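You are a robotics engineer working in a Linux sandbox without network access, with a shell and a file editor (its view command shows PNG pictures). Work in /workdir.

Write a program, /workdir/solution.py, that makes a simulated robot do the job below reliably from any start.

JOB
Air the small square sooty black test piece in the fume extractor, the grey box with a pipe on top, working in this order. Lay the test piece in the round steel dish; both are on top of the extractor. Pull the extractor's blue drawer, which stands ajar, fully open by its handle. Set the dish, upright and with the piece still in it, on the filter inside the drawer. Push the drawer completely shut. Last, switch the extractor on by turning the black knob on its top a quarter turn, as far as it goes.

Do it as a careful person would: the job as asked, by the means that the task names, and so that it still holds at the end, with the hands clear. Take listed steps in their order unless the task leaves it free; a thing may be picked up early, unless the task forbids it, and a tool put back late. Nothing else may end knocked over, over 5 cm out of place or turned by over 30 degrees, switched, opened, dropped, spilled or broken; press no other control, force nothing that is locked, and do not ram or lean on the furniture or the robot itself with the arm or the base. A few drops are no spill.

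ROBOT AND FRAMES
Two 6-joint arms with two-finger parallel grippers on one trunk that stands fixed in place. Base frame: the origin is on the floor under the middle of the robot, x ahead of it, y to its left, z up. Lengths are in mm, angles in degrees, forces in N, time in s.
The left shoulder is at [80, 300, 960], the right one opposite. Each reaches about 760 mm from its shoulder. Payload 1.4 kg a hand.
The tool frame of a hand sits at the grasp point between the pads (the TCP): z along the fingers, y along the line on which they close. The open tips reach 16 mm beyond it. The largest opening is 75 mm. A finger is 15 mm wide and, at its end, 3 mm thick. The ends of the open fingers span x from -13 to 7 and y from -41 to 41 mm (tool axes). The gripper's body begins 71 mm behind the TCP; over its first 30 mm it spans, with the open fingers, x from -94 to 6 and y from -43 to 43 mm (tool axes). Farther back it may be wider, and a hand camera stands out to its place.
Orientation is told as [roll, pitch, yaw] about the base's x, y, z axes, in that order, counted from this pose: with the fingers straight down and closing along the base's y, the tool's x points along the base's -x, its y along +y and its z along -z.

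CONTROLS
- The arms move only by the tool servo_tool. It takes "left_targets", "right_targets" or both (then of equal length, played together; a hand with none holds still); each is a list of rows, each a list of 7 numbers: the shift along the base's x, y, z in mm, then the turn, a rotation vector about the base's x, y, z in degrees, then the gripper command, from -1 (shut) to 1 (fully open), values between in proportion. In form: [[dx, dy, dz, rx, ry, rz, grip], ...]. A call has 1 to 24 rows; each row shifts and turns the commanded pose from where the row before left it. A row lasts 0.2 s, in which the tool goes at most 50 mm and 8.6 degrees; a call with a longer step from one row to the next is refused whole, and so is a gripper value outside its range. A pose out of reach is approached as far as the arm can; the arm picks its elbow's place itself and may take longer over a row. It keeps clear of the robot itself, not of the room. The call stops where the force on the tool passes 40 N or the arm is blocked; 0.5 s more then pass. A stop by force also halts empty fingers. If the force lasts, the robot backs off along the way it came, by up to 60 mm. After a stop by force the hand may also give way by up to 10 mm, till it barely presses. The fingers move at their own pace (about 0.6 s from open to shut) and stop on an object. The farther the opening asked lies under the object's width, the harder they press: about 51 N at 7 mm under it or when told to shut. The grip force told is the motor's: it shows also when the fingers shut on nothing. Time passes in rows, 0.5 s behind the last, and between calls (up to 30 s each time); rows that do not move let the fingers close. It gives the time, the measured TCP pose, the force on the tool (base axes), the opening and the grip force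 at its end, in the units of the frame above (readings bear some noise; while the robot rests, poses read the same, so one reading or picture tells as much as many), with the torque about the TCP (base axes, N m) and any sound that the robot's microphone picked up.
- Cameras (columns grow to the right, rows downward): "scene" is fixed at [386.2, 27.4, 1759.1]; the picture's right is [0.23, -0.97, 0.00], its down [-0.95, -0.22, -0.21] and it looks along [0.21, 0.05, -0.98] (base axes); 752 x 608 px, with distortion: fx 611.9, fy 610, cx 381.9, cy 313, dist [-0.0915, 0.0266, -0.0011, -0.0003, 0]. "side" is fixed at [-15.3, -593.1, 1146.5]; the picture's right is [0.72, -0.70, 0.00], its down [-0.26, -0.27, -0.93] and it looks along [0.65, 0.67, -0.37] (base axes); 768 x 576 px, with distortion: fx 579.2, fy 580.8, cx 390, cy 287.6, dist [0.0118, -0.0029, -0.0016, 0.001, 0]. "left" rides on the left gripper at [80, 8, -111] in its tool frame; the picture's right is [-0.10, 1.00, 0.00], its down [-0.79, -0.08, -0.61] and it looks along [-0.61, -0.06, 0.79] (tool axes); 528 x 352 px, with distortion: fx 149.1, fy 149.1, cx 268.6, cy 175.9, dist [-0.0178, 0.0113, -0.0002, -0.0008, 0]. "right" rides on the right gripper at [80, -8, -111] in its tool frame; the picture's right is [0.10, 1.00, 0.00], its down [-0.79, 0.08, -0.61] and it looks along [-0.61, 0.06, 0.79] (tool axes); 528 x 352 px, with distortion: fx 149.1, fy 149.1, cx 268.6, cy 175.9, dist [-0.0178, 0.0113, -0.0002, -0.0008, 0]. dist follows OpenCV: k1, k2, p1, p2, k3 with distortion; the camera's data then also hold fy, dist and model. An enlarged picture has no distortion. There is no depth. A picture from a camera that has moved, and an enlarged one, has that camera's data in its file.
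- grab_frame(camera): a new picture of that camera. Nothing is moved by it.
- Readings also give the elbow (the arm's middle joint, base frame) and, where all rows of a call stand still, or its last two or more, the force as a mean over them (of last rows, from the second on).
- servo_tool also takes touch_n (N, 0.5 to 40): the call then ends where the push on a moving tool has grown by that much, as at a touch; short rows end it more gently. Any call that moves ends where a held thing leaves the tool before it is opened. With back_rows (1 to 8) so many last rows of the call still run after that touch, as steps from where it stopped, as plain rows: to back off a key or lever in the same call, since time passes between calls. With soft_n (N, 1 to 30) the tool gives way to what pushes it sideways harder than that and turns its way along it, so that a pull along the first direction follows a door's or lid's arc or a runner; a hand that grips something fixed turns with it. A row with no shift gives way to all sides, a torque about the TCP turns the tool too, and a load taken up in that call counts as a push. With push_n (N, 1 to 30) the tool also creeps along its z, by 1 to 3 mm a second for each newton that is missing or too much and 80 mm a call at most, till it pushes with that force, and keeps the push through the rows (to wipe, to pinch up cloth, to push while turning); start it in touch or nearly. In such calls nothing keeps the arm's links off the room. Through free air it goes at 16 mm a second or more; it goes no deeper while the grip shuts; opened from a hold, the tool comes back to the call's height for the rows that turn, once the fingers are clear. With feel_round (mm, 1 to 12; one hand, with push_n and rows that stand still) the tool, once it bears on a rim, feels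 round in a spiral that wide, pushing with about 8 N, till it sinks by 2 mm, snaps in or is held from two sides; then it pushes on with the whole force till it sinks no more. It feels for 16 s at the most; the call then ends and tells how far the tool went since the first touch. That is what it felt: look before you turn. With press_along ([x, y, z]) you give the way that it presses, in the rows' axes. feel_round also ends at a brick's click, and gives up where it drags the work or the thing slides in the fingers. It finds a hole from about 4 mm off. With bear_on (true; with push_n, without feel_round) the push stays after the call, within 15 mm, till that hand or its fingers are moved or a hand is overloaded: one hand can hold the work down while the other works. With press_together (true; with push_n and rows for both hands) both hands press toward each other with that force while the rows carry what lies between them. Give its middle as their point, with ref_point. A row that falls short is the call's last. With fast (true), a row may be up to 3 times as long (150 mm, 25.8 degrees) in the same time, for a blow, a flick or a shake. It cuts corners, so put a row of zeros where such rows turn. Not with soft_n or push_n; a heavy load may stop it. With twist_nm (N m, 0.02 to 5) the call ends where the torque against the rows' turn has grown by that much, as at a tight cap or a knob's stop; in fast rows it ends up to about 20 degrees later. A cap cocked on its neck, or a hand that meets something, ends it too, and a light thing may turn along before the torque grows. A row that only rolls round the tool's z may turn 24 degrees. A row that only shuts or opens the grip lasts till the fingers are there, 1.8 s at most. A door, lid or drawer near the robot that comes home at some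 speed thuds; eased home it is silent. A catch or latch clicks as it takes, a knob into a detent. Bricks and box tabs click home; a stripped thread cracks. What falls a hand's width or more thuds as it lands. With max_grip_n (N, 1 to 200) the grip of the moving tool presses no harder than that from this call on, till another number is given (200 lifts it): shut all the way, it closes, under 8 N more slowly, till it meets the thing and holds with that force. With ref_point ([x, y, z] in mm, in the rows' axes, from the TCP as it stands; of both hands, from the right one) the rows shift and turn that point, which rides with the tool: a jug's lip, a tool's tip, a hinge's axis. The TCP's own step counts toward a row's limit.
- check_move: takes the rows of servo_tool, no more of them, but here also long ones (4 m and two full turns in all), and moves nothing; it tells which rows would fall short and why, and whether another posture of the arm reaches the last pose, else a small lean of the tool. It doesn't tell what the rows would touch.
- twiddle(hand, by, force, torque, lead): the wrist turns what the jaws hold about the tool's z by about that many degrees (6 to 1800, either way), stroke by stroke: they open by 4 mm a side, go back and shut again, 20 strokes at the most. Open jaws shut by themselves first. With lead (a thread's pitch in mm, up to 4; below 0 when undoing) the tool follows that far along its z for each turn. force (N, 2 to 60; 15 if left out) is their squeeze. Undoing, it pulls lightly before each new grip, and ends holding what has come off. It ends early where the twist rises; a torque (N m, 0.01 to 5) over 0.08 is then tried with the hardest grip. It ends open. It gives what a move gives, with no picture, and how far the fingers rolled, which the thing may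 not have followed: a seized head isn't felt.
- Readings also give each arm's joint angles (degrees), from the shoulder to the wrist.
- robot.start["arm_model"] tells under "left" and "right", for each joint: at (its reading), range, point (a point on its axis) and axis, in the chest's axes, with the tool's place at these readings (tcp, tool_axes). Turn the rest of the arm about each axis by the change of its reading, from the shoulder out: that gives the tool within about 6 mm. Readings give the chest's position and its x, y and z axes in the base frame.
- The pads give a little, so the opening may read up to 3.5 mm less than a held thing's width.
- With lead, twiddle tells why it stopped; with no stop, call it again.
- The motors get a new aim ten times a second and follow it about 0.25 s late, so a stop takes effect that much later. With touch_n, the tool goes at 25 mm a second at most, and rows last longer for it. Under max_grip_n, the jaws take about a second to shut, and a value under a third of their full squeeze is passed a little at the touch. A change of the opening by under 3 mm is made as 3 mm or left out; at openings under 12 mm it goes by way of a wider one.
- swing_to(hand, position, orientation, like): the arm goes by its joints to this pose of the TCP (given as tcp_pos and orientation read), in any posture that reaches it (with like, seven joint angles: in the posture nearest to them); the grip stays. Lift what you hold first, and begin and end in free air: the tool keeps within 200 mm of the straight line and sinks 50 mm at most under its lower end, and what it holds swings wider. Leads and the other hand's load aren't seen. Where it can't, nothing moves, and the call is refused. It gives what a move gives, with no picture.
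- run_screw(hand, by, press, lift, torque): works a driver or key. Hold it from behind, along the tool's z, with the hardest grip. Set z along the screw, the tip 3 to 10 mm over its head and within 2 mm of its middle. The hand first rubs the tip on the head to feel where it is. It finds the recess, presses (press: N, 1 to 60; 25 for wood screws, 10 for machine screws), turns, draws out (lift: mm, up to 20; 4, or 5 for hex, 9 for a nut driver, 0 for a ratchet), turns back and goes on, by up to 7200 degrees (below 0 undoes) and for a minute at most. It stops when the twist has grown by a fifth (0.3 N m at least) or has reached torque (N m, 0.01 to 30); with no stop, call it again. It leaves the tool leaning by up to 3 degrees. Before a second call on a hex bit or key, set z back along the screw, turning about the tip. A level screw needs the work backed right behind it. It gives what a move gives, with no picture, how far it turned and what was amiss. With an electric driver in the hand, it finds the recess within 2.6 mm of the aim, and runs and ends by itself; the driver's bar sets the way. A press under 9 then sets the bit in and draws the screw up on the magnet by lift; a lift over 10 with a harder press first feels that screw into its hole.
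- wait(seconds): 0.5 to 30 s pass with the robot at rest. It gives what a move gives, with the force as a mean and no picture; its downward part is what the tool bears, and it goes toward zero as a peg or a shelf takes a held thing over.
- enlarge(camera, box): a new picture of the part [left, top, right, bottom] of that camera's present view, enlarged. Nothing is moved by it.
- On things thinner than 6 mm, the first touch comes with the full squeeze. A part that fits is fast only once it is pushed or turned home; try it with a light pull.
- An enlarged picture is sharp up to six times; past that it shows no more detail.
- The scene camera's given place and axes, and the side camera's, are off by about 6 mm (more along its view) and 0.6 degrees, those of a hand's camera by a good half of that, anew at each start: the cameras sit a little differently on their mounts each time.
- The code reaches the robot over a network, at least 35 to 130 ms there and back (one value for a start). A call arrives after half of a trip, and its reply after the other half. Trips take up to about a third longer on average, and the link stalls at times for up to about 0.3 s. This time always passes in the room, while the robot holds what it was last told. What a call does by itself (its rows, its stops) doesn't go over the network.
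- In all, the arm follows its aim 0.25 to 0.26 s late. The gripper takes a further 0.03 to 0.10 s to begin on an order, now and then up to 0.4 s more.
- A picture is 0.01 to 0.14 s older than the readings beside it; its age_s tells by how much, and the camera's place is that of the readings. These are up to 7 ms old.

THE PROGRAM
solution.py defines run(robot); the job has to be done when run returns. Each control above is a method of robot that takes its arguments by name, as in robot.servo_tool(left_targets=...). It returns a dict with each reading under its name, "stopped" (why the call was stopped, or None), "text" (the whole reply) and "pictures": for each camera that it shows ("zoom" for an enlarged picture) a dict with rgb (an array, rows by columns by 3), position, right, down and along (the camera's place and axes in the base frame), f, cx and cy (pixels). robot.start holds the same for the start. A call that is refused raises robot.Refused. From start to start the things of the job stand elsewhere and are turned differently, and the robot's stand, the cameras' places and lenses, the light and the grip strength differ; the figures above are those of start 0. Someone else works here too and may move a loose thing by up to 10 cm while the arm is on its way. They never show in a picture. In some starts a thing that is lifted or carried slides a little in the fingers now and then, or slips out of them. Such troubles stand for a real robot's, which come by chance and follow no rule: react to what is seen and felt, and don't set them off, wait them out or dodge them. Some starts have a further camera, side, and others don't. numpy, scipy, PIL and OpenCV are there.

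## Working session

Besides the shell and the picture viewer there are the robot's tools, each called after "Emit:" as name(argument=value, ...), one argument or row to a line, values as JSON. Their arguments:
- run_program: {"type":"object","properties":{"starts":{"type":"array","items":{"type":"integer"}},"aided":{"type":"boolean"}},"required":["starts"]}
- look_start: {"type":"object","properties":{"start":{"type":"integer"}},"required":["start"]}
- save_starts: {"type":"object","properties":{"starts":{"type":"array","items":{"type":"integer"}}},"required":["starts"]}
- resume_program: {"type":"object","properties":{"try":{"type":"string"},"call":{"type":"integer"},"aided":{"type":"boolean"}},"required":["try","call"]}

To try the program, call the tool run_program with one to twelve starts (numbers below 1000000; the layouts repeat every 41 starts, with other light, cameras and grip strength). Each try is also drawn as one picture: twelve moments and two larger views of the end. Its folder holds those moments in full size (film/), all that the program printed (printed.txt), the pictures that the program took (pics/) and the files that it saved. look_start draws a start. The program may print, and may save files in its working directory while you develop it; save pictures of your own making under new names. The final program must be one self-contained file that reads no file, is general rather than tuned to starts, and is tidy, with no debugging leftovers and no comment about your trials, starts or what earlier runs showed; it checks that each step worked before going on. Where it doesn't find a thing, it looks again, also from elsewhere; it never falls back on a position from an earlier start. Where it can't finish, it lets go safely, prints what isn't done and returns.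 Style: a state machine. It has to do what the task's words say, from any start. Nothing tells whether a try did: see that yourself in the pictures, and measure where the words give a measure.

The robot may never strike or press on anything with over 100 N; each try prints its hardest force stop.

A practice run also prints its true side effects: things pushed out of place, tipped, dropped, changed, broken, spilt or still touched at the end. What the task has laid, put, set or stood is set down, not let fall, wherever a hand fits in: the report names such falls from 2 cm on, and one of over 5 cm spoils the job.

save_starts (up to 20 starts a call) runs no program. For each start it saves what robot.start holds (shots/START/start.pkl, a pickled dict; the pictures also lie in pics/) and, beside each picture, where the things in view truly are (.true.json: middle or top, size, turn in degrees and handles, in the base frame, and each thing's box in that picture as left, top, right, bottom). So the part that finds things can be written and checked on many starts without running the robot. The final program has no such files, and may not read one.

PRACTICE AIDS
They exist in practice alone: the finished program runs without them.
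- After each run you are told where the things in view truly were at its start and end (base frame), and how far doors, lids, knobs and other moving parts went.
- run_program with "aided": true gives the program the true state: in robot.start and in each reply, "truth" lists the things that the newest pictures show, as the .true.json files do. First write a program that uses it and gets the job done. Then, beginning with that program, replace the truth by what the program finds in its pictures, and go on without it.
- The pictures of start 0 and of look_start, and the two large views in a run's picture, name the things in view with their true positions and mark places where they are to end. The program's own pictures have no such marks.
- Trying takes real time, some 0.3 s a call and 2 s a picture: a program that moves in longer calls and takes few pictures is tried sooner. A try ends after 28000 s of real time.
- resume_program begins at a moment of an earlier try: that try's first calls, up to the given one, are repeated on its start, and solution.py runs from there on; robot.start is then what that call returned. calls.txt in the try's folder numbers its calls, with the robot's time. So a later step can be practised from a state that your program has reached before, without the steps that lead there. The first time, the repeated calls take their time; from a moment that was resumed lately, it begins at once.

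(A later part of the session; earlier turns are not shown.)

View /tmp/a.png

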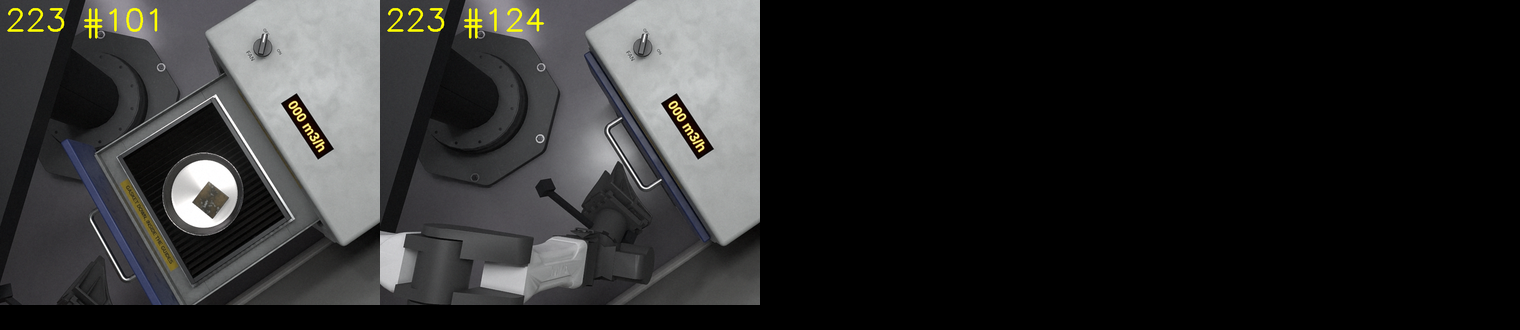

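```bash
cd /workdir && cat src/g_job.py
```

```text
# --------------------------------------------------------------------------------------- job

class State(Enum):
    SURVEY = auto()
    TAKE_PIECE = auto()
    DRAW_PIECE_NEARER = auto()
    PUSH_PIECE_NEARER = auto()
    SHIFT_DISH = auto()
    LAY_PIECE = auto()
    OPEN_DRAWER = auto()
    TAKE_DISH = auto()
    SET_DISH = auto()
    SHUT_DRAWER = auto()
    TURN_KNOB = auto()
    FINISHED = auto()


STEPS = (("laying the test piece in the dish", State.LAY_PIECE), ("opening the drawer", State.OPEN_DRAWER),
         ("setting the dish on the filter", State.SET_DISH), ("shutting the drawer", State.SHUT_DRAWER),
         ("switching the extractor on", State.TURN_KNOB))
MOST_VISITS = 9
GENTLE_GRIP = 25.0
FIRM_PUSH = 26.0
LEAVING_HANDLE = 25.0
WIDTH_IN_HAND = {"piece": (44.0, 58.0), "dish": (0.8, 12.0), "drawer": (6.0, 20.0), "knob": (5.0, 18.0)}


class Job:
    """The state machine. Each state's method gives the next state, or raises a Setback."""

    def __init__(self, robot):
        self.robot = robot
        self.scene = Scene(robot)
        self.contact = None
        self.taken_from = None
        self.handle_grip = None
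        self.at_handle = None

    def run(self):
        table = {  # state: (its action, the state that follows a setback in it)
            State.SURVEY: (self.survey, State.SURVEY),
            State.TAKE_PIECE: (self.take_piece, State.TAKE_PIECE),
            State.DRAW_PIECE_NEARER: (self.draw_piece_nearer, State.TAKE_PIECE),
            State.PUSH_PIECE_NEARER: (self.push_piece_nearer, State.TAKE_PIECE),
            State.SHIFT_DISH: (self.shift_dish, State.TAKE_PIECE),
            State.LAY_PIECE: (self.lay_piece, State.TAKE_PIECE),
            State.OPEN_DRAWER: (self.open_drawer, State.OPEN_DRAWER),
            State.TAKE_DISH: (self.take_dish, State.TAKE_DISH),
            State.SET_DISH: (self.set_dish, State.TAKE_DISH),
            State.SHUT_DRAWER: (self.shut_drawer, State.SHUT_DRAWER),
            State.TURN_KNOB: (self.turn_knob, State.TURN_KNOB),
        }
        state, visits = State.SURVEY, Counter()
        while state is not State.FINISHED and visits[state] < MOST_VISITS:
            visits[state] += 1
            action, fallback = table[state]
            try:
                state = action()
            except Exception as trouble:  # whatever has gone wrong, the hands must let go safely
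                print(f"{state.name}: {trouble}")
                self.attempt(self.recover)
                state = fallback
        self.rest_all()
        undone = [step for step, last in STEPS if state.value <= last.value]
        print("Not done: " + ", ".join(undone) if undone else "The job is done.")

    @staticmethod
    def attempt(action, *arguments):
        """Run an action that may fail. Tells whether it worked."""
        try:
            action(*arguments)
        except Exception as trouble:
            print(f"{action.__name__}: {trouble}")
            return False
        return True

    # States

    def survey(self):
        scene, cameras = self.scene, list(self.robot.start["pictures"])
        if not scene.places and not scene.find_extractor([camera for camera in cameras if camera not in scene.arms]):
            for arm in scene.arms.values():
                arm.move([arm.at_rest], 30.0)
            if not scene.find_extractor(cameras):
                raise Setback("the extractor isn't in sight")
        for arm in scene.arms.values():
            scene.hand_view(arm)
            self.rest(arm)
        self.find("drawer")
        return State.TAKE_PIECE

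    def take_piece(self):
        scene = self.scene
        self.find("dish")
        self.find("piece")
        if scene.piece_in_dish:
            return State.OPEN_DRAWER
        grip = self.approach("piece", piece_grips)
        if grip is None:
            can_take = any(any(piece_grips(scene, arm, then_lay=False)) for arm in scene.arms.values())
            return State.SHIFT_DISH if can_take else State.DRAW_PIECE_NEARER
        self.touch_down(grip.arm, scene.places["piece"] @ grip.tool)
        self.close_on(grip.arm, "piece")
        across = grip.arm.tool[:3, 1]
        middle = scene.places["piece"][:3, 3]
        middle = middle + across * (across @ (grip.arm.tool[:3, 3] - middle))
        scene.places["piece"] = pose(middle, rot("z", np.degrees(np.arctan2(-across[0], across[1]))))
        self.lift(grip.arm, "piece")
        return State.LAY_PIECE

    def draw_piece_nearer(self):
        scene = self.scene
        grip = self.approach("piece", piece_drags)
        if grip is None:
            return State.PUSH_PIECE_NEARER
        arm, tool = grip.arm, scene.places["piece"] @ grip.tool
        self.touch_down(arm, tool)
        arm.grip(0.0, GENTLE_GRIP)
        if arm.opening < WIDTH_IN_HAND["piece"][0]:
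            raise Setback("the fingers don't hold the piece")
        self.taken_from = scene.places["piece"]
        scene.take(arm, "piece")
        arm.move(arm.along(lifted(tool, 4), grip.shift, 6), 8.0, strain=0.0)
        self.touch_down(arm, pose(grip.shift) @ tool, 4.0)
        self.let_go()
        return State.TAKE_PIECE

    def push_piece_nearer(self):
        scene = self.scene
        grip = self.approach("piece", piece_pushes)
        if grip is None:
            return State.SHIFT_DISH
        arm, tool = grip.arm, scene.places["piece"] @ grip.tool
        self.touch_down(arm, tool)
        arm.move(arm.along(lifted(tool, -6), grip.shift, 6), 8.0)
        scene.places["piece"] = pose(grip.shift) @ scene.places["piece"]
        self.let_go()
        return State.TAKE_PIECE

    def shift_dish(self):
        grip = self.pick_dish_up(top_spots)
        self.put_dish_down(grip.arm, top_spots)
        return State.TAKE_PIECE

    def lay_piece(self):
        scene, arm = self.scene, self.contact.arm
        for _ in range(4):
            tool = best_of(piece_lays(scene, arm, arm.load["piece"]))
            if tool is None:
                raise Setback("the piece can't be brought into the dish")
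            dish = scene.places["dish"]
            self.travel(arm, arm.toward(lifted(tool, DISH_HEIGHT - DISH_FLOOR + 16)))
            if not self.glance("dish", arm):
                raise Setback("the dish isn't in sight")
            moved = scene.places["dish"][:3, 3] - dish[:3, 3]
            if np.linalg.norm(moved) < 6:
                break
        else:
            raise Setback("the dish doesn't stay in place")
        self.touch_down(arm, pose(moved) @ tool)
        self.let_go(PIECE_RELEASE_GAP)
        self.rest(arm)
        self.find("dish")
        self.find("piece")
        return State.OPEN_DRAWER if scene.piece_in_dish else State.TAKE_PIECE

    def open_drawer(self):
        if self.scene.drawer_out < DRAWER_TRAVEL - 1:
            self.slide_drawer(DRAWER_TRAVEL)
        return State.TAKE_DISH

    def take_dish(self):
        self.find("dish")
        self.find("piece")
        if not self.scene.piece_in_dish:
            return State.TAKE_PIECE
        if self.scene.dish_on_filter:
            return State.SHUT_DRAWER
        self.pick_dish_up(filter_spots, "piece")
        return State.SET_DISH

    def set_dish(self):
        scene = self.scene
        self.put_dish_down(self.contact.arm, filter_spots)
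        self.find("dish")
        self.find("piece")
        return State.SHUT_DRAWER if scene.dish_on_filter and scene.piece_in_dish else State.TAKE_DISH

    def shut_drawer(self):
        self.slide_drawer(0.0)
        self.rest_all()
        return State.TURN_KNOB

    def turn_knob(self):
        scene = self.scene
        self.find("knob")
        grip = self.approach("knob", knob_grips)
        if grip is None:
            raise Setback("no arm can turn the knob")
        arm, tool = grip.arm, scene.places["knob"] @ grip.tool
        arm.reach(tool, pace=6.0, within=3.0)
        self.close_on(arm, "knob", GENTLE_GRIP)
        begin = yaw_of(tool) + 180
        stop = begin - (wrap(begin - 90, 180) + 90 - KNOB_ON)
        arm.move([arm.toward(knob_tool(arm, azimuth)) for azimuth in np.linspace(begin, stop + 2, 10)[1:]], 10.0)
        opening = arm.opening
        for beyond in (3, 7, 11, 15):
            arm.reach(knob_tool(arm, stop - beyond), pace=8.0, strain=4.0)
            if arm.opening > opening + 1.2:  # at its stop, the ridge pries the fingers apart
                break
            opening = min(opening, arm.opening)
        arm.grip(grip.gap)
        self.let_go()
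        self.rest(arm)
        self.find("knob")
        if scene.knob_angle > KNOB_ON + 4:
            raise Setback("the knob isn't at its stop")
        return State.FINISHED

    # Looking

    def views(self, name):
        """Views in which to look for a thing: those at hand first, then from elsewhere."""
        scene = self.scene
        for camera in scene.cameras:
            yield scene.fixed_view(camera, name)
        free_arms = self.rest_all()
        for camera in scene.cameras:
            yield scene.fixed_view(camera, name)
        for arm in scene.arms.values():
            yield scene.hand_view(arm)
        for arm in free_arms:
            for posture in lookouts(scene, arm, name):
                self.travel(arm, posture)
                yield scene.hand_view(arm)
            self.rest(arm)

    def find(self, name):
        if not any(self.scene.spot(view, name) for view in self.views(name)):
            raise Setback(f"the {name} isn't in sight")

    def glance(self, name, arm):
        """Look where the hand is and whether a loose thing has been moved. Tells whether the named one was seen."""
        scene = self.scene
        view = scene.hand_view(arm)
        if name in BUILT_IN:
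            return True
        seen = [each for each in LOOSE if each in scene.places and scene.spot(view, each)]
        return name in seen or any(scene.spot(scene.fixed_view(camera, name), name) for camera in scene.cameras)

    # Moving

    def travel(self, arm, goal):
        way = route(arm, goal, self.scene.obstacles(arm), 16.0 if arm.load else 25.0)
        if way is None:
            raise Setback(f"the {arm.side} arm has no clear way")
        if arm is self.at_handle:
            self.at_handle = None
        arm.move(way, 16.0 if arm.load else 30.0)

    def rest(self, arm):
        if np.abs(arm.at_rest - arm.posture).max() > 4:
            self.travel(arm, arm.at_rest)

    def rest_all(self):
        """Bring the arms out of the way. Gives those that got there."""
        return [arm for arm in self.scene.arms.values() if self.attempt(self.rest, arm)]

    def approach(self, name, planner):
        """Bring a hand up to a thing, planning anew whenever it is seen elsewhere. Gives the grip, if there is one."""
        scene = self.scene
        for attempt in range(6):
            grip = best_of((rating - LEAVING_HANDLE * (arm is self.at_handle), grip)
                           for arm in scene.arms.values() for rating, grip in planner(scene, arm))
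            if grip is None:
                return None
            arm, planned, before = grip.arm, scene.places[name], dict(scene.places)
            away = planned[:3, :3] @ grip.away
            room = min(arm.room(arm.toward(planned @ grip.tool)), 10) - 3 - attempt
            for other in scene.arms.values():
                if other not in (arm, self.at_handle):
                    self.rest(other)
            if arm.gap != grip.gap:
                arm.grip(grip.gap)
            far = standoff(arm, planned @ grip.tool, away, scene.obstacles(arm), 75.0)
            for look, distance in enumerate((far, NEAR)):
                self.travel(arm, arm.toward(pose(distance * away) @ scene.places[name] @ grip.tool))
                if not self.glance(name, arm) and look == 0 and attempt % 2 == 0:
                    self.find(name)
                    break
                moved = max(np.linalg.norm(difference(place, scene.places[each])) for each, place in before.items())
                if moved > 8 or arm.solve(scene.places[name] @ grip.tool, room) is None:
                    break
            else:
                self.contact = grip._replace(away=away)
                arm.reach(pose(24 * away) @ scene.places[name] @ grip.tool, within=4.0)
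                return grip
        raise Setback(f"the {name} doesn't stay in place")

    @staticmethod
    def touch_down(arm, tool, hover=10.0):
        """Lower the hand until it bears on something, at about that pose."""
        arm.reach(lifted(tool, hover), pace=8.0, within=4.5)
        arm.follow([arm.toward(tool)], 4.0, strain=4.0)
        stalls = 0
        for _ in range(8):
            stalls = stalls + 1 if arm.press(-4 * Z, 3.0, strain=4.0) < 1.5 else 0
            above = arm.tool[2, 3] - tool[2, 3]
            if stalls >= (1 if above < 3 else 3) or above < -8:
                break

    @staticmethod
    def close_on(arm, name, force=200.0):
        arm.grip(0.0, force)
        least, most = WIDTH_IN_HAND[name]
        if not least <= arm.opening <= most:
            raise Setback(f"the fingers don't hold the {name}")

    @staticmethod
    def still_holds(arm):
        return bool(arm.load) and arm.opening >= WIDTH_IN_HAND[next(iter(arm.load))][0]

    def lift(self, arm, name, *inside):
        self.taken_from = self.scene.places[name]
        self.scene.take(arm, name, *inside)
        arm.reach(lifted(arm.tool, 22), pace=6.0, within=12.0, strain=0.0)
        if not self.still_holds(arm):
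            raise Setback(f"the {name} has slipped out")
        self.scene.hand_view(arm)

    def let_go(self, gap=None):
        """Ease the arm's pressure, open the fingers and back off."""
        (arm, _, usual, away, _), self.contact = self.contact, None
        self.scene.leave(arm)
        arm.follow([arm.posture], 5.0, strain=0.0)
        if arm.gap != (gap or usual):
            arm.grip(gap or usual)
        distance = standoff(arm, arm.tool, away, self.scene.obstacles(arm), 55.0)
        arm.move(arm.along(arm.tool, distance * away, 4)[1:], 10.0, strain=0.0)

    def put_back(self, arm):
        tool = self.taken_from @ inv(next(iter(arm.load.values())))
        self.travel(arm, arm.toward(lifted(tool, 20)))
        self.touch_down(arm, tool)

    def recover(self):
        """After a setback, put back what is still held and get clear."""
        if self.contact:
            if self.still_holds(self.contact.arm):
                self.attempt(self.put_back, self.contact.arm)
            self.let_go()

    # Parts of states

    def pick_dish_up(self, spots, *inside):
        grip = self.approach("dish", lambda scene, arm: dish_grips(scene, arm, spots(scene, arm)))
        if grip is None:
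            raise Setback("no arm can take the dish")
        grip.arm.reach(self.scene.places["dish"] @ grip.tool, pace=6.0, within=3.5)
        self.close_on(grip.arm, "dish")
        self.lift(grip.arm, "dish", *inside)
        return grip

    def put_dish_down(self, arm, spots):
        scene = self.scene
        for height in (50, 20):
            tool = best_of(dish_sets(scene, arm, arm.load["dish"], spots(scene, arm)))
            if tool is None:
                raise Setback("the dish can't be brought to its place")
            place = tool @ arm.load["dish"]
            self.travel(arm, arm.toward(lifted(tool, height)))
            scene.hand_view(arm)
        self.touch_down(arm, place @ inv(arm.load["dish"]))
        outward = unit((arm.tool[:3, 3] - place[:3, 3]) * (1, 1, 0))
        self.contact = self.contact._replace(away=Z + np.tan(np.radians(WALL_FLARE)) * outward)
        self.let_go()
        self.rest(arm)

    def slide_drawer(self, end):
        """Take the drawer by its handle to one of its stops. The hand then waits by the handle."""
        scene = self.scene
        self.find("drawer")
        grip = self.handle_grip or best_of(option for arm in scene.arms.values() for option in handle_grips(scene, arm))
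        if grip is None:
            raise Setback("no arm can take the handle")
        self.handle_grip = self.approach("drawer", lambda *_: [(0.0, grip)])
        arm, ahead = grip.arm, -Y if end else Y

        def left():
            return ahead @ (grip.tool[:3, 3] - end * Y - arm.tool[:3, 3])

        arm.reach(scene.places["drawer"] @ grip.tool, within=3.5)
        self.close_on(arm, "drawer")
        if left() > 15:
            arm.move(arm.along(arm.tool, (left() - 10) * ahead, 13)[1:], 14.0, strain=8.0)
        stalls = 0
        for _ in range(12):
            stalls = stalls + 1 if arm.press(5 * ahead, 0.6, strain=12.0) < 2.5 else 0
            if stalls >= (1 if left() < 0 else 2 if left() < 8 else 4) or left() < 5 and arm.force > FIRM_PUSH:
                break
        scene.slide(abs(end - max(left(), 0)))
        self.let_go()
        self.at_handle = arm
        self.find("drawer")
        if ahead[1] * (scene.drawer_out - end) > 5:
            raise Setback(f"the drawer is {abs(end - scene.drawer_out):.0f} mm from its stop")
        scene.slide(end)


def run(robot):
    Job(robot).run()
```

```bash
cd /workdir && cat src/f_plan.py; cat src/z_dev.py
```

```text
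# ---------------------------------------------------------------------------------- planning
# A planner yields (rating, choice) pairs. A grip holds the tool's pose and the way to leave it,
# both in the frame of its thing.

Grip = namedtuple("Grip", "arm tool gap away shift", defaults=[None])
SURFACES = ("extractor", "filter", "dish floor")
HANDLE_GAP, WALL_GAP, RIDGE_GAP, PUSH_GAP, PIECE_RELEASE_GAP = 36.0, 28.0, 26.0, 40.0, 62.0
WALL_FLARE = 16.0
EASY_REACH = 630.0
OPEN_AIR = 120.0
NEAR = 36.0
PIECE_POINTS = np.array(list(itertools.product((-25, 0, 25), (-25, 0, 25), (0, 8))), float)
DISH_POINTS = np.vstack([ring(height * Z, radius, DARK, count)[:, POINT] for height, radius, count in (
    (0, 0, 1), (0, 30, 8), (0, DISH_WALL_FOOT, 20), (DISH_HEIGHT / 2, 69, 20), (DISH_HEIGHT, DISH_RADIUS, 20))])
POINTS_OF = {"piece": PIECE_POINTS, "dish": DISH_POINTS}


def load_points(arm):
    """Points on the thing that the fingers hold, in the tool's frame."""
    return next((apply(held, POINTS_OF[name]) for name, held in arm.load.items()), None)


def clearance(arm, posture, opening, obstacles, touching=(), ignoring=(), load=None):
    """The least distance of the arm, and of the points of its load, from the obstacles.

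    The fingertips and the load may come near those named in touching.
    """
    local = hand_points(arm.side, round(opening))
    tips = local[:, 2] > -20
    if load is not None:
        local, tips = np.vstack([local, load]), np.r_[tips, np.ones(len(load), bool)]
    _, elbow, wrist, hand = apply(arm.base, skeleton(arm.side, posture))
    motor = hand + 40 * arm.base[:3, :3] @ rot("zy", posture[0], posture[1:4].sum() - 180) @ X
    links = np.vstack([np.linspace(elbow, wrist, 6), hand, motor])
    points = np.vstack([apply(arm.tool_at(posture), local), links])
    radii, tips = np.r_[np.zeros(len(local)), np.full(len(links), 42.0)], np.r_[tips, np.zeros(len(links), bool)]
    least = np.inf
    for name, bodies in obstacles.items():
        chosen = ~tips if name in touching else slice(None)
        for body in bodies if name not in ignoring else ():
            least = min(least, (body.distance(points[chosen]) - radii[chosen]).min())
    return least


def between(arm, a, b):
    """Closely spaced postures from b back to just before a."""
    count = int(np.linalg.norm(difference(arm.tool_at(a), arm.tool_at(b))[:3]) / 14 + np.abs(b - a).max() / 8) + 3
    return (blend(a, b, share) for share in np.linspace(0, 1, count)[:0:-1])


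def route(arm, goal, obstacles, margin):
    """A way to a posture that keeps the margin, or as much of it as there is. None if there is none."""
    start, load = arm.posture, load_points(arm)
    least_room = min(0, arm.room(start), arm.room(goal)) - 3

    def free_at(posture):
        if arm.room(posture) < least_room:
            return -np.inf
        return clearance(arm, posture, arm.opening, obstacles, load=load)

    way = hop(arm, start, goal, free_at, margin)
    if way is None:
        up, down = (way_up(arm, end, free_at, margin) for end in (start, goal))
        across = up and down and hop(arm, up[-1], down[-1], free_at, margin)
        way = across and up[1:] + across + down[-2::-1]
    return way


def hop(arm, start, goal, free_at, margin):
    """The lowest way to a posture that goes straight up, across and down. None if there is none."""
    ends = [(arm.tool_at(end), free_at(end)) for end in (start, goal)]

    def allowed(posture):
        tool = arm.tool_at(posture)
        near_ends = (free - 2 + 0.15 * np.linalg.norm(difference(end, tool)) for end, free in ends)
        return free_at(posture) >= min(margin, *near_ends)

    def clear(a, b):
        return all(map(allowed, between(arm, a, b)))

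    if clear(start, goal):
        return [goal]
    heights = [end[2, 3] for end, _ in ends]
    for extra, retreat in sorted(itertools.product((0, 20, 40, 70, 110, 170, 240), (0, 70, 150)), key=sum):
        over = [arm.raised(end, max(heights) + extra - height, retreat) for end, height in zip((start, goal), heights)]
        if all(clear(a, b) for a, b in zip([start, *over], [*over, goal])):
            return [*over, goal]
    return None


def way_up(arm, start, free_at, margin):
    """A way that brings the hand aside and then up into the open, bettered by random changes. None if there is none."""
    chance, start_free = np.random.default_rng(0), free_at(start)
    sizes = np.array([15, 40, 8, 0, 0, 0] if arm.load else [15, 40, 8, 20, 15, 25])
    best, best_change, best_cost = None, np.zeros(6), np.inf
    for scale in np.r_[0, chance.uniform(0.1, 1.2, 400)]:
        change = best_change + scale * sizes * chance.standard_normal(6) * chance.integers(2, size=6)
        aside = raised(start, *change[:2]) + np.insert(change[2:], 1, (0, 0))
        way = [start, aside, arm.raised(aside, max(OPEN_AIR - arm.tool_at(aside)[2, 3], 0), 0)]
        cost = 0.0
        for stage in chance.permutation([*between(arm, *way[1:]), *between(arm, *way[:2])]):
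            cost += max(min(margin, start_free) - free_at(stage), 0) ** 2
            if cost >= best_cost:
                break
        else:
            best, best_change, best_cost = way, change, cost
        if best_cost < 10:
            break
    return best if best_cost < 100 else None


def standoff(arm, tool, away, obstacles, farthest):
    """The distance from a tool pose, on the way away from it, at which the arm has the most room."""
    return max(np.linspace(farthest, NEAR, 4), key=lambda distance: min(
        clearance(arm, arm.toward(pose(distance * away) @ tool), arm.opening, obstacles), 25))


def hand_pose(point, azimuth, tilt, bank=0.0, roll=0.0, at=(0, 0, 0)):
    """The tool pose that has its own point `at` on `point`, with the fingers tilted toward the azimuth."""
    rotation = rot("zxyz", azimuth, bank, -tilt, roll) @ FINGERS_DOWN
    return pose(point - rotation @ at, rotation)


def lifted(tool, height):
    return pose(height * Z) @ tool


def backed(tool, distance):
    return tool @ pose(-distance * Z)


def tip_height(tool):
    return apply(tool, TIP_CORNERS)[:, 2].min()


def ease(arm, tool, gap, obstacles, least=3.0, **exceptions):
    """A rating of the room that a tool pose leaves round the arm and in its joints, or None if there is too little."""
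    posture = arm.solve(tool)
    if posture is None:
        return None
    free = clearance(arm, posture, gap, obstacles, **exceptions)
    return min(free, 14.0) + 0.5 * min(arm.room(posture), 16.0) if free >= least else None


def piece_lays(scene, arm, in_hand):
    """Tool poses that rest the held piece on the dish's floor."""
    floor = apply(scene.places["dish"], DISH_FLOOR * Z)
    obstacles, load = scene.obstacles(arm, without=("piece",)), apply(in_hand, PIECE_POINTS)
    level = np.degrees(np.arctan2(-in_hand[0, 2], -in_hand[2, 2]))
    for swing, slant, ahead in itertools.product(range(-60, 61, 20), range(-24, 25, 8), (-12, 0, 12)):
        azimuth = arm.bearing(floor) + swing
        tool = hand_pose(floor + ahead * rot("z", azimuth) @ X, azimuth, level + slant, at=load.mean(0))
        tool = lifted(tool, floor[2] - min(apply(tool, load)[:, 2].min(), tip_height(tool)))
        rating = ease(arm, tool, PIECE_RELEASE_GAP, obstacles, touching=SURFACES, load=load)
        if rating is not None:
            yield rating - 0.4 * abs(slant) - 0.25 * abs(ahead) - 0.02 * abs(swing), tool


def piece_tool(azimuth, tilt, short):
    """The tool pose astride the piece, short of its middle by that much, with the fingertips on what it lies on."""
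    tool = hand_pose(-short * rot("z", azimuth) @ X, azimuth, tilt, at=(4, 0, 12))
    return lifted(tool, -tip_height(tool))


def piece_grips(scene, arm, then_lay=True):
    """Grips that are sure enough to carry the piece and, if asked, let it be laid in the dish."""
    place, obstacles = scene.places["piece"], scene.obstacles(arm, without=("piece",))
    for tilt in range(4, 69, 4):
        options = []
        for side, skew, short in itertools.product(range(0, 360, 90), (-14, -7, 0, 7, 14), (0, 5, 10)):
            tool = piece_tool(side + skew, tilt, short)
            rating = ease(arm, place @ tool, WIDEST, obstacles, 5.0, touching=SURFACES)
            if rating is not None:
                options.append((rating - 0.4 * abs(skew) - 0.5 * short - 0.08 * abs(tilt - 24), tool))
        if options:
            rating, tool = max(options, key=lambda option: option[0])
            after = max((lay for lay, _ in piece_lays(scene, arm, inv(tool))), default=None) if then_lay else 0.0
            if after is not None:
                yield rating + 0.7 * after, Grip(arm, tool, WIDEST, Z)


def piece_shifts(scene, arm, azimuths, lengths):
    """Shifts of the piece over the top that keep it off the edge and other things, rated by how well it then lies."""
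    middle, obstacles = scene.places["piece"][:3, 3], scene.obstacles(arm)
    others = [body for name in ("room", "knob", "dish") for body in obstacles[name]]

    def free(point):
        return min(TOP_HALF - np.abs(point[:2]).max(), *(body.distance(point + 5 * Z) - 15 for body in others))

    for azimuth, length in itertools.product(azimuths, lengths):
        shift = length * rot("z", azimuth) @ X
        before, after = (np.linalg.norm((point - arm.shoulder)[:2]) for point in (middle, middle + shift))
        if after < before and min(map(free, np.linspace(middle, middle + shift, 8))) >= min(free(middle) - 1, 40):
            yield min(free(middle + shift), 70) - max(after - EASY_REACH, 0) - 0.1 * length, shift


def sweeps(scene, arm, gap, tools, shifts):
    """Pairs tool poses at the piece with the shifts that the hand can make from there."""
    place, obstacles = scene.places["piece"], scene.obstacles(arm, without=("piece",))
    for (rating, tool), (worth, shift) in itertools.product(leading(tools, 4), leading(shifts, 40)) if tools else ():
        stages = (pose(share * shift + 4 * Z) @ place @ tool for share in (0.25, 0.5, 0.75, 1))
        if all(ease(arm, stage, gap, obstacles, 2.0, touching=SURFACES) is not None for stage in stages):
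            yield rating + 0.2 * worth, Grip(arm, tool, gap, Z, shift)


def piece_drags(scene, arm):
    """Pinches of the piece's near end, each with a shift that makes it easier to take."""
    place, obstacles = scene.places["piece"], scene.obstacles(arm, without=("piece",))
    pinches = []
    for side, skew in itertools.product(range(0, 360, 90), range(-30, 31, 5)):
        corner = np.sqrt(2) * PIECE_HALF[0] * np.sin(np.radians(45 - abs(skew)))
        for tilt, bite in itertools.product((*range(10, 40, 10), *range(40, 81, 2)), (2, 5, 8, 12)):
            tool = piece_tool(side + skew, tilt, max(corner - bite, 0))
            rating = ease(arm, place @ tool, WIDEST, obstacles, 2.0, touching=SURFACES)
            if rating is not None:
                pinches.append((0.8 * rating + bite - 0.1 * abs(skew) - 0.05 * tilt, tool))
    yield from sweeps(scene, arm, WIDEST, pinches, piece_shifts(scene, arm, range(0, 360, 10), range(20, 121, 10)))


def piece_pushes(scene, arm):
    """Poses with the rolled hand's lower fingertip beside the piece, each with a push that makes it easier to take."""
    place, obstacles = scene.places["piece"], scene.obstacles(arm)
    tips = np.vstack([TIP_CORNERS + sign * (PUSH_GAP / 2 + 2.5) * Y for sign in (-1, 1)])
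    for azimuth in yaw_of(place) + np.arange(0, 360, 90):
        shifts, pokes = list(piece_shifts(scene, arm, [azimuth], (30, 45, 60))), []
        for swing, roll, tilt, behind in itertools.product(
                range(-40, 41, 10), range(-90, 91, 15), range(30, 75, 4), (32, 36, 40)):
            point = place[:3, 3] - behind * rot("z", azimuth) @ X
            tool = hand_pose(point, arm.bearing(point) + swing, tilt, roll=roll)
            tool = tool @ pose(-tips[np.argmin(tips @ tool[2, :3])])
            rating = ease(arm, tool, PUSH_GAP, obstacles, touching=SURFACES) if shifts else None
            if rating is not None:
                pokes.append((rating - 0.4 * behind - 0.01 * abs(roll), inv(place) @ tool))
        yield from sweeps(scene, arm, PUSH_GAP, pokes, shifts)


def dish_sets(scene, arm, in_hand, spots):
    """Tool poses that stand the held dish upright on one of the rated spots."""
    obstacles, load = scene.obstacles(arm, without=("piece", "dish")), apply(in_hand, DISH_POINTS)
    for (worth, spot), yaw in itertools.product(spots, range(0, 360, 15)):
        tool = pose(spot, rot("z", yaw)) @ inv(in_hand)
        surface = "filter" if spot[2] < -HEAD_DEPTH else "extractor"
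        rating = ease(arm, tool, WALL_GAP, obstacles, 8.0, touching=(surface,), load=load)
        if rating is not None:
            yield rating + worth - 0.01 * abs(arm.solve(tool)[5]), tool


def dish_grips(scene, arm, spots):
    """Pinches of the dish's wall with which it can be taken to one of the spots."""
    place, obstacles = scene.places["dish"], scene.obstacles(arm, without=("dish",))
    options = []
    for azimuth, side, tilt in itertools.product(range(0, 360, 15), (-1, 1), range(-10, 51, 10)):
        outward = side * rot("z", azimuth) @ Y
        tool = hand_pose(69.5 * outward + 33 * Z, azimuth, tilt, -side * WALL_FLARE, at=(-2, 0, 0))
        upward = Z + np.tan(np.radians(WALL_FLARE)) * outward
        tool = pose((DISH_FLOOR + 6 - tip_height(tool)) * upward) @ tool
        rating = ease(arm, place @ tool, WALL_GAP, obstacles, touching=SURFACES)
        if rating is not None:
            options.append((rating - 0.12 * abs(tilt - 12), Grip(arm, tool, WALL_GAP, upward)))
    found = 0
    for rating, grip in leading(options):
        after = max((rating for rating, _ in dish_sets(scene, arm, inv(grip.tool), spots)), default=None)
        if after is not None:
            yield rating + after, grip
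            found += 1
        if found == 25:
            break


def filter_spots(scene, _arm):
    return [(-0.3 * np.hypot(x, y), apply(scene.filter, (x, y, 0)))
            for x, y in ((0, 0), (-25, 0), (25, 0), (0, -18), (0, 18))]


def top_spots(scene, arm):
    """Free spots on the top for the dish, near the arm and out of its way to the piece."""
    obstacles, piece = scene.obstacles(arm), scene.places["piece"][:3, 3]
    others = [body for name in ("room", "knob", "piece") for body in obstacles[name]]
    nearest = min(scene.arms.values(), key=lambda each: np.linalg.norm(each.shoulder - piece))
    lane = Box((-240, -40, 0), (0, 40, 50), pose(piece, rot("z", nearest.bearing(piece))))
    spots = []
    for x, y in itertools.product(range(-135, 136, 15), repeat=2):
        spot = np.array([x, y, 0.0])
        free = min(body.distance(spot + 5 * Z) for body in others) - DISH_RADIUS
        if free > 15 and np.linalg.norm(spot - scene.places.get("dish", pose(1000 * Z))[:3, 3]) > 30:
            too_far = max(np.linalg.norm((spot - arm.shoulder)[:2]) - EASY_REACH, 0)
            off_lane = lane.distance(spot) - DISH_RADIUS
            spots.append((0.1 * min(free, 40) + 0.3 * min(off_lane, 50) - 0.15 * too_far, spot))
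    return leading(spots, 4)


def lookouts(scene, arm, name):
    """Postures from which the hand's camera overlooks the region of a thing."""
    regions = {**scene.places, "drawer": pose(FRONT_AT - scene.drawer_out * Y), "knob": pose(KNOB_AT)}
    target, obstacles = regions.get(name, regions["extractor"])[:3, 3], scene.obstacles(arm)
    for swing, height in ((0, 130), (35, 200), (-35, 90)):
        options = []
        for short, extra, tilt in itertools.product(range(40, 281, 40), (0, 80, 160), (-20, 0, 20)):
            azimuth = arm.bearing(target) + swing
            tool = hand_pose(target + (height + extra) * Z - short * rot("z", azimuth) @ X, azimuth, tilt)
            if ease(arm, tool, WIDEST, obstacles, 40.0) is not None:
                options.append((-short - extra - abs(tilt), arm.solve(tool)))
        if options:
            yield best_of(options)


def handle_grips(scene, arm):
    """Grips on the handle that the arm can keep over the drawer's whole run."""
    stages = [pose(-out * Y) for out in np.linspace(-8, DRAWER_TRAVEL + 8, 4)]
    obstacles = [scene.obstacles(arm, scene.in_drawer, drawer=stage) for stage in stages]
    surroundings = {name: obstacles[0][name] for name in ("room", "robot")}
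    for azimuth, lean, tilt, aside in itertools.product((0, 180), range(25, 86, 10), range(-30, 51, 10), (-25, 0, 25)):
        tool = hand_pose(HANDLE_AT + aside * X, azimuth, tilt, lean if azimuth == 0 else -lean, at=(-6, 0, -2))
        postures = [arm.solve(stage @ tool, 3.0) for stage in stages]
        postures += [arm.solve(backed(stages[k] @ tool, NEAR)) for k in (0, -1)]
        if any(posture is None for posture in postures):
            continue
        free = min(clearance(arm, posture, HANDLE_GAP, around, ("drawer",), ("handle",))
                   for posture, around in zip(postures, obstacles + [obstacles[0], obstacles[-1]]))
        if free > 8:
            roomy = min(clearance(arm, posture, HANDLE_GAP, surroundings) for posture in postures)
            room, lever = min(map(arm.room, postures)), abs(arm.shoulder[0] - aside)
            awkward = 0.15 * abs(tilt - 10) + 0.1 * abs(aside) + 0.04 * lever
            yield min(free, 25) + min(roomy, 35) + min(room, 15) - awkward, Grip(arm, tool, HANDLE_GAP, -tool[:3, 2])


def knob_tool(arm, azimuth):
    """The pose with the fingers on the knob's ridge at that azimuth, leaning no more than the arm's length demands."""
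    middle = np.add(KNOB_AT, (KNOB_HEIGHT - 5) * Z)
    for lean in range(0, 26):
        rotation = rot("zyz", arm.bearing(middle), -lean, azimuth - arm.bearing(middle)) @ FINGERS_DOWN
        tool = pose(middle - rotation @ (-1.5, 0, 6), rotation)
        posture = backward(arm.side, inv(arm.base) @ tool)
        if posture is not None and posture[2] > JOINT_LOW[2] + 5:
            break
    return tool


def knob_grips(scene, arm):
    """Grips on the knob's ridge, rated by how far the wrist can turn it from there."""
    place, obstacles = scene.places["knob"], scene.obstacles(arm)
    left = max(scene.knob_angle - KNOB_ON, 0) + 15
    for flip, ahead in itertools.product((0, 180), range(0, 21, 4)):
        turned = -1
        for turn in np.linspace(ahead, max(left, ahead), 10):
            tool = knob_tool(arm, scene.knob_angle + flip - turn)
            if ease(arm, tool, RIDGE_GAP, obstacles, ignoring=("knob",)) is None:
                break
            turned = turn
        if turned > ahead:
            tool = knob_tool(arm, scene.knob_angle + flip - ahead)
            yield turned - 0.5 * ahead - (180 - tilt_of(tool)), Grip(arm, inv(place) @ tool, RIDGE_GAP, Z)



# ======================= development wrapper
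import pickle, time, traceback
np.set_printoptions(precision=1, suppress=True, linewidth=220)
LOG = []; REC = []; TRUTH = {}; CTX = {}
def log(*a): LOG.append(' '.join(str(x) for x in a))
def r1(a): return np.round(a, 1).tolist()
def true_E():
    if 'E' not in CTX:
        if 'extractor switch' not in TRUTH: return None
        a = -unit(np.array(TRUTH['filter drawer']['axis'], float)); R = np.array([[a[1], -a[0], 0], a, Z]).T
        CTX['E'] = pose(TRUTH['extractor switch']['pivot'] - R @ KNOB_AT, R)
    return CTX['E']
def true_str(name):
    E = true_E()
    t = TRUTH.get({'piece': 'sooty test piece', 'dish': 'steel parts dish', 'drawer': 'filter drawer', 'knob': 'extractor switch'}[name])
    if E is None or t is None: return ''
    if 'now' in t: return f"true {t['now']}"
    return f"true {r1(apply(inv(E), t['centre']) - Z * (4 if name == 'piece' else 21))} yaw {wrap(t['yaw'] - yaw_of(E), 90):.0f} tilt {t['tilt']}"
def place_str(p): return f"{r1(p[:3, 3])} yaw {wrap(yaw_of(p), 180):.0f} tilt {tilt_of(p):.1f}"
class Spy:
    def __init__(s, robot):
        s._r = robot; s.start = robot.start; s.Refused = robot.Refused; s.n = 0
        for t in robot.start.get('truth', []): TRUTH[t['name']] = t
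    def __getattr__(s, name):
        f = getattr(s._r, name)
        def call(**k):
            r = f(**k); s.n += 1
            for t in r.get('truth', []): TRUTH[t['name']] = t
            if name == 'servo_tool':
                side = 'left' if 'left_targets' in k else 'right'; rows = np.array(k[side + '_targets']); arm = CTX['job'].scene.arms.get(side)
                T = arm.tool_at(arm.posture_at(joints_of(r, side))) if arm else np.eye(4)
                log(f"   #{s.n} {side[0]} n{len(rows)} d{rows[:, :3].sum(0).round().astype(int).tolist()} at {r1(T[:3, 3])} q{joints_of(r, side).round().astype(int).tolist()} F{np.round(r[side + '_ft_force']).astype(int).tolist()} tz{r[side + '_torque'][2]} o{r[side + '_opening']}", (r['stopped'] or '')[:110], *[l for l in r['text'].split('\n') if 'sound' in l or 'heard' in l or 'as far as' in l])
            CTX['n'] = s.n
            return r
        return call
def wrap_all():
    fit0 = View.fit
    def fit(self, places, spreads, *a, **k):
        f = fit0(self, places, spreads, *a, **k); CTX.setdefault('fits', []).append(f); CTX['pivot'] = self.pivot; return f
    View.fit = fit
    hv0 = Scene.hand_view
    def hv(self, arm, *a, **k):
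        v = hv0(self, arm, *a, **k); f = CTX['fits'][-1]; t0 = CTX['pivot']; n = CTX['n']
        if v: v.n = n
        log(f"  #{n} look {arm.side[0]} {'' if v else 'UNTRUSTED'} jump {r1(difference(t0, f.camera @ inv(arm.mount)))}", *[f"{n[:2]}{f.support[n]:.2f}/{f.seen[n]}" for n in f.support])
        REC.append(('hand', n, arm.side, t0 @ arm.mount, v.camera if v else t0 @ arm.mount, arm.tool, arm.opening, dict(self.places), dict(TRUTH)))
        return v
    Scene.hand_view = hv
    sp0 = Scene.spot
    def sp(self, view, name, *a, **k):
        if view is None: return False
        CTX['fits'] = []; before = dict(self.places); ok = sp0(self, view, name, *a, **k); F = sorted(CTX['fits'], key=lambda f: -merit(f, name))
        far = [f for f in F if np.linalg.norm(difference(f.places[name], F[0].places[name])[slice(3, 6) if name == 'knob' else slice(0, 3)]) > 8]
        n = getattr(view, 'n', None) or CTX.get('n', 0)
        log(f"  #{n} spot {name} {'hand' if hasattr(view, 'n') else 'fixed'} {ok}", *[f"{f.support[name]:.2f}/{f.seen[name]}" for f in F[:1] + far[:1]], place_str(self.places[name]) if name in self.places else '', true_str(name))
        REC.append(('spot', n, name, view.camera, [(type(b).__name__, vars(b)) for b in view.screens], before, dict(self.places), ok, dict(TRUTH)))
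        return ok
    Scene.spot = sp
    cl0 = Scene.check_load
    def cl(arm, view):
        CTX['fits'] = []; name, held = next(iter(arm.load.items())); r = cl0(arm, view)
        log(f"  #{CTX['n']} load {name}", *[f"{f.support[name]:.2f}/{f.seen[name]} " for f in CTX['fits']], r1(difference(np.eye(4), arm.load[name] @ inv(held))), place_str(arm.tool @ arm.load[name]), true_str(name))
        REC.append(('load', CTX['n'], arm.side, name, held, arm.mount, arm.opening, arm.load[name], arm.tool, dict(TRUTH)))
        return r
    Scene.check_load = staticmethod(cl)
    def traced(name):
        f0 = getattr(Job, name)
        def f(self, *a, **k): print('==', name); return f0(self, *a, **k)
        f.__name__ = name; setattr(Job, name, f)
    for st in list(State)[:-1]: traced(st.name.lower())
    traced('let_go')
    tr0 = Job.travel
    def tr(self, arm, goal):
        tr0(self, arm, goal); est = forward(arm.side, arm.reading + arm.play + arm.sag(arm.reading))
        log(f"  #{CTX['n']} resid {arm.side[0]} {'/'.join(arm.load) or '-'} {r1(arm.lead() - arm.play - arm.sag(arm.reading))} {r1(difference(est, arm.aim))} {r1(difference(arm.tool_at(goal), arm.tool))}")
    Job.travel = tr
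    init0 = Job.__init__
    def init(self, robot): CTX['job'] = self; init0(self, robot)
    Job.__init__ = init
main = globals().get('experiment') or run
def run(robot):
    wrap_all(); t = time.time()
    globals()['print'] = lambda *a: log(f'[{time.time() - t:.0f}s]', *a)
    try: main(Spy(robot))
    except Exception: log(traceback.format_exc())
    log(f'real {time.time() - t:.0f}s')
    open('log.txt', 'w').write('\n'.join(LOG) + '\n'); pickle.dump(REC, open('rec.pkl', 'wb'))
```

```bash
cd /workdir && cat src/b_kin.py; cat my/rp.py | head -60; ls runs/023_start216; sed -n 1,200p runs/023_start216/calls.txt | cut -c1-150 | sed -n 40,100p
```

```text
# -------------------------------------------------------------------------------- kinematics

FINGERS_DOWN = np.diag([-1.0, 1.0, -1.0])
ARM_BASE = {"left": np.array([60.0, 300.0, 960.0]), "right": np.array([60.0, -300.0, 960.0])}
SHOULDER_OUT, UPPER_ARM, FOREARM, FOREARM_BEND, WRIST_LINK = 20.0, 264.0, 252.2, 13.75, 74.0
WRIST_IN_TOOL = np.array([-44.0, 0.0, -166.2])
JOINT_LOW = np.array([-140.0, -80.0, 30.0, -84.0, -80.0, -113.0])
JOINT_HIGH = np.array([140.0, 113.0, 168.0, 84.0, 80.0, 113.0])
GIVE = np.array([0.0, 0.04, 0.04, 0.45, 1.4, 0.0])
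STIFFNESS = np.array([80.0, 80.0, 80.0, 10.0, 10.0, 10.0])
STICTION = np.array([0.2, 0.75, 0.55, 0.4, 0.3, 0.35])
WIDEST = 75.0
FINGER_BACK = ((39.4, 12.3), (44.2, -13.7), (60.0, -51.6), (61.0, -62.0))
FINGER_SLANT = ((-9.0, 36.2, 5.0), (-44.7, 38.7, -33.0))
SLIDE_EDGE = -60.0
TIP_CORNERS = np.array([(7.0, 0.0, 16.0), (0.0, 0.0, 16.0)])


def joints_of(reply, side):
    """The six joint angles, signed alike for both arms."""
    j = reply[side + "_joint angles"]
    sign = 1 if side == "left" else -1
    return np.array([-sign * j[0], j[1], j[3], j[4], sign * (j[5] - 90), sign * j[6]])


def tool_of(reply, side):
    return pose(reply[side + "_tcp_pos"], rot("zyx", *reply[side + "_orientation"][::-1]) @ FINGERS_DOWN)


def skeleton(side, q):
    """Shoulder, elbow and the two wrist joints in the base frame."""
    heading = np.radians(q[0])
    slopes = np.radians([90, q[1], q[1] + q[2] - FOREARM_BEND, q[1] + q[2] + q[3]])
    links = np.c_[np.sin(slopes) * np.cos(heading), np.sin(slopes) * np.sin(heading), np.cos(slopes)]
    return ARM_BASE[side] + np.cumsum(links * np.c_[[SHOULDER_OUT, UPPER_ARM, FOREARM, WRIST_LINK]], axis=0)


def forward(side, q):
    rotation = rot("zyxz", q[0], q[1] + q[2] + q[3] - 180, q[4], q[5]) @ FINGERS_DOWN
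    return pose(skeleton(side, q)[3] - rotation @ WRIST_IN_TOOL, rotation)


def fold(out, up, pitch):
    """Shoulder, elbow and wrist angles that bring the forearm's end there, or None beyond the arm's length."""
    cosine = (out ** 2 + up ** 2 - UPPER_ARM ** 2 - FOREARM ** 2) / (2 * UPPER_ARM * FOREARM)
    if abs(cosine) > 1:
        return None
    bend = np.arccos(cosine)
    lean = np.degrees(np.arctan2(out, up) - np.arctan2(FOREARM * np.sin(bend), UPPER_ARM + FOREARM * cosine))
    elbow = np.degrees(bend) + FOREARM_BEND
    return np.array([lean, elbow, pitch + 180 - lean - elbow])


def extension(q):
    """How far out and up from the shoulder the forearm ends."""
    slopes = np.radians([q[1], q[1] + q[2] - FOREARM_BEND])
    return np.array([np.sin(slopes), np.cos(slopes)]) @ (UPPER_ARM, FOREARM)


def backward(side, tool):
    """Joint angles for a tool pose in the base frame, or None beyond the arm's length."""
    wrist = apply(tool, WRIST_IN_TOOL) - ARM_BASE[side]
    heading = np.degrees(np.arctan2(wrist[1], wrist[0]))
    m = rot("z", -heading) @ tool[:3, :3] @ FINGERS_DOWN
    pitch, sway, roll = np.arctan2(m[0, 2], m[2, 2]), -np.arcsin(np.clip(m[1, 2], -1, 1)), np.arctan2(m[1, 0], m[1, 1])
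    middle = fold(np.hypot(wrist[0], wrist[1]) - SHOULDER_OUT + WRIST_LINK * np.sin(pitch),
                  wrist[2] + WRIST_LINK * np.cos(pitch), np.degrees(pitch))
    return None if middle is None else np.r_[heading, middle, np.degrees([sway, roll])]


def blend(a, b, share):
    """A posture between two others; what stands upright in the hand at both stays upright."""
    ups = [rot("yxz", q[1:4].sum() - 180, q[4], q[5])[2] for q in (a, b)]
    heading, roll = (a + share * (b - a))[[0, 5]]
    up = rot("z", roll) @ unit(ups[0] + share * (ups[1] - ups[0]))
    middle = fold(*(extension(a) + share * (extension(b) - extension(a))), -np.degrees(np.arcsin(up[0])))
    return np.r_[heading, middle, np.degrees(np.arctan2(up[1], up[2])), roll]


def raised(q, height, retreat=0.0):
    """The posture with the hand that much higher, and drawn in at least as far as the arm's length demands."""
    out, up = extension(q)
    longest = max(np.hypot(out, up), 0.98 * (UPPER_ARM + FOREARM))
    up = np.clip(up + height, -0.8 * longest, 0.8 * longest)
    out = min(max(out - retreat, min(out, 220.0)), np.sqrt(longest ** 2 - up ** 2))
    return np.r_[q[0], fold(out, up, q[1:4].sum() - 180), q[4:]]


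def droop(q):
    """How far the arm's weight bends it beyond what the joints read."""
    upper, fore, hand = np.sin(np.radians([q[1], q[1] + q[2] - FOREARM_BEND, q[1:4].sum()]))
    hanging, sway = -np.cos(np.radians(q[1:4].sum())), np.radians(q[4])
    wrist = (1.07 + 0.52 * np.cos(sway)) * hand
    elbow = 5.1 * fore + wrist
    return np.array([0, 8.5 * upper + elbow, elbow, wrist, -0.52 * hanging * np.sin(sway), 0]) * GIVE


def joint_room(q):
    """How far the nearest joint is from the end of its useful range."""
    return -np.inf if q is None else min((q - JOINT_LOW).min(), (JOINT_HIGH - q).min())


def hand_boxes(tool, opening):
    boxes = [Box((-96, -44, -88), (8, 44, -54), tool), Box((-92, -29, -195), (-15, 29, -88), tool)]
    for sign in (-1, 1):
        for low, high, back, thick in ((-3, 16, -18, 6), (-25, -3, -38, 14), (-40, -25, -54, 19), (-66, -40, -96, 22)):
            boxes.append(Box((back, sign * opening / 2, low), (7, sign * (opening / 2 + thick), high), tool))
    return boxes


def arm_drums(side, q, base):
    points = apply(base, skeleton(side, q))
    drums = []
    for a, b, radius in zip(points, points[1:], (48, 48, 58)):
        frame = pose(a, Rotation.align_vectors([b - a], [Z])[0].as_matrix())
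        drums.append(Drum(radius, -40, np.linalg.norm(b - a) + 40, frame))
    return drums


@lru_cache(maxsize=None)
def hand_points(side, opening):
    """Points on the hand's surface, camera included, in the tool's frame."""
    gap = opening / 2
    points = [(x, sign * (gap + y), z) for sign in (-1, 1)
              for z in (15.5, 8, 0, -8, -16, -24, -32, -42, -52, -63)
              for y in (0, np.interp(z, (-52, -14, 16), (23, 6.7, 2.5)))
              for x in np.linspace(6.5, np.interp(z, (-52, -33, 16), (-90, -45, -4)), 4)]
    points += itertools.product((-94, -69, -44, -19, 6), (-43, -21, 0, 21, 43), (-62, -85))
    points += [(-44 + 30 * x, 30 * y, z) for x, y in ((1, 0), (-1.6, 0), (0, 1), (0, -1)) for z in (-110, -145, -185)]
    camera = pose((87.5, 9 if side == "left" else -9, -120.5), rot("y", -37.6))
    points += list(apply(camera, list(itertools.product((-11.5, 11.5), repeat=3))))
    points += [(x, 0, -116) for x in (0, 20, 40, 60)]
    return np.array(points)


# approximate replay of the estimation on a clean run's pictures
from dev import *
run=sys.argv[1]; start=int(run.split('start')[1]); show=sys.argv[2:]
def pic(f):
    p=json.load(open(f[:-3]+'json')); p['rgb']=cv2.imread(f)[...,::-1].copy(); return p
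fs=sorted(glob.glob(f'/workdir/runs/{run}/pics/*.png'))
r=Fake(start%41); sc=Scene(r); cur={}
sc.picture=lambda c:cur[c]
mounts={s:a.mount for s,a in sc.arms.items()}
def put(a,p,op):
    q=backward(a.side,camera_of(p)@inv(mounts[a.side])); s=1 if a.side=='left' else -1
    a.reply=dict(a.reply); a.reply[a.side+'_joint angles']=[-s*q[0],q[1],0,q[2],q[3],90+s*q[4],s*q[5]]; a.reply[a.side+'_opening']=op; a.settle=lambda:None
E,P=true_places(start%41); F=[]; f0=View.fit
def fit(s,*a): F.append((s,f0(s,*a))); F[-1]+=(getattr(s,'last',None),); return F[-1][1]
View.fit=fit; ims=[]
for f in fs:
    n,name=os.path.basename(f)[:-4].split('_'); n=int(n); p=cur[name]=pic(f)
    if n==0: continue
    if name=='scene': sc.find_extractor(['scene']); sc.places.update({k:P[k] for k in('drawer','dish','piece')})
    elif name=='left':
        if n>20: sc.places.pop('piece',0)
        if n>70: sc.slide(300)
        a=sc.arms[name]; put(a,p,75 if n<20 else 50 if n<40 else 28); t0=a.tool; sp=a.spread(); v=sc.hand_view(a); s,ft,last=F[-1]
        if str(n) in show: s.last=last; ims.append(draw(s,2))
        print(n,'ok' if v else 'UNTRUSTED',a.tool[:3,3],'jump',difference(t0,ft.camera@inv(a.mount)),'taken',difference(t0,a.tool)[:3],sup(ft),a.errors[:6])
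        d=sc.places['dish']; print('     dish',sc.spot(v,'dish'),sc.places['dish'][:3,3],sup(F[-1][1]))
    elif name=='zoom' and n in(11,49,78,99,119,127,138):
        print(n,'zoom dish',sc.spot(View(p,sc.cameras['scene'].camera),'dish'),sc.places['dish'][:3,3])
    if n>150: break
if ims: mont(ims,'/tmp/a.png',2,792,528)
calls.txt
film
film.png
pics
printed.txt
solution.py
40 70.8 s enlarge
41 71.0 s enlarge
42 75.0 s servo_tool
43 77.2 s servo_tool
44 82.8 s servo_tool
45 83.6 s servo_tool
46 83.8 s grab_frame
47 85.4 s servo_tool
48 86.2 s servo_tool
49 86.4 s grab_frame
50 87.8 s servo_tool
51 89.2 s servo_tool
52 91.3 s servo_tool
53 96.1 s servo_tool
54 98.3 s servo_tool
55 100.8 s servo_tool
56 103.3 s servo_tool
57 105.9 s servo_tool
58 107.2 s servo_tool
59 109.2 s servo_tool
60 111.7 s servo_tool
61 111.9 s enlarge
62 114.0 s enlarge
63 114.3 s enlarge
64 118.9 s servo_tool
65 124.3 s servo_tool
66 125.1 s servo_tool
67 125.3 s grab_frame
68 126.9 s servo_tool
69 127.7 s servo_tool
70 127.8 s grab_frame
71 130.9 s servo_tool
72 132.6 s servo_tool
73 135.3 s servo_tool
74 137.6 s servo_tool
75 139.6 s servo_tool
76 141.5 s servo_tool
77 142.9 s servo_tool
78 145.2 s servo_tool
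79 145.4 s enlarge
80 145.6 s enlarge
81 149.9 s servo_tool
82 150.8 s servo_tool
83 150.9 s grab_frame
84 154.5 s servo_tool
85 155.4 s servo_tool
86 155.5 s grab_frame
87 159.3 s servo_tool
88 161.8 s servo_tool
89 164.7 s servo_tool
90 167.9 s servo_tool
91 170.4 s servo_tool
92 172.5 s servo_tool
93 174.9 s servo_tool
94 177.4 s servo_tool
95 177.6 s enlarge
96 177.8 s enlarge
97 180.8 s servo_tool
98 181.7 s servo_tool
99 181.8 s grab_frame
100 185.4 s servo_tool
```

```bash
cd /workdir && grep -l "check_move" runs/*/calls.txt | head; cat runs/025_start216/printed.txt | cut -c1-400 | head -30; cat runs/023_start216/printed.txt | cut -c1-400
```

```text
runs/004_start0/calls.txt
runs/013_start4/calls.txt
runs/027_start79/calls.txt
t: 124.3
left_tcp_pos: [579.1, 14.6, 890.4]
left_orientation: [21.8, -38.8, -103.9]
left_ft_force: [-8.0, 2.3, -0.9]
left_torque: [0.05, -0.03, 0.05]
left_opening: 28.2
left_finger_force: 0.1
left_joint angles: [23.9, 51.8, 0.0, 57.2, 38.3, 59.4, -63.1]
left_elbow: [268.1, 208.1, 1123.1]
left joints allow a turn about the tool's z of: [50.0, -180.0]
TAKE_DISH: the fingers don't hold the dish
TAKE_DISH: the fingers don't hold the dish
TAKE_DISH: the fingers don't hold the dish
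The job is done.
```

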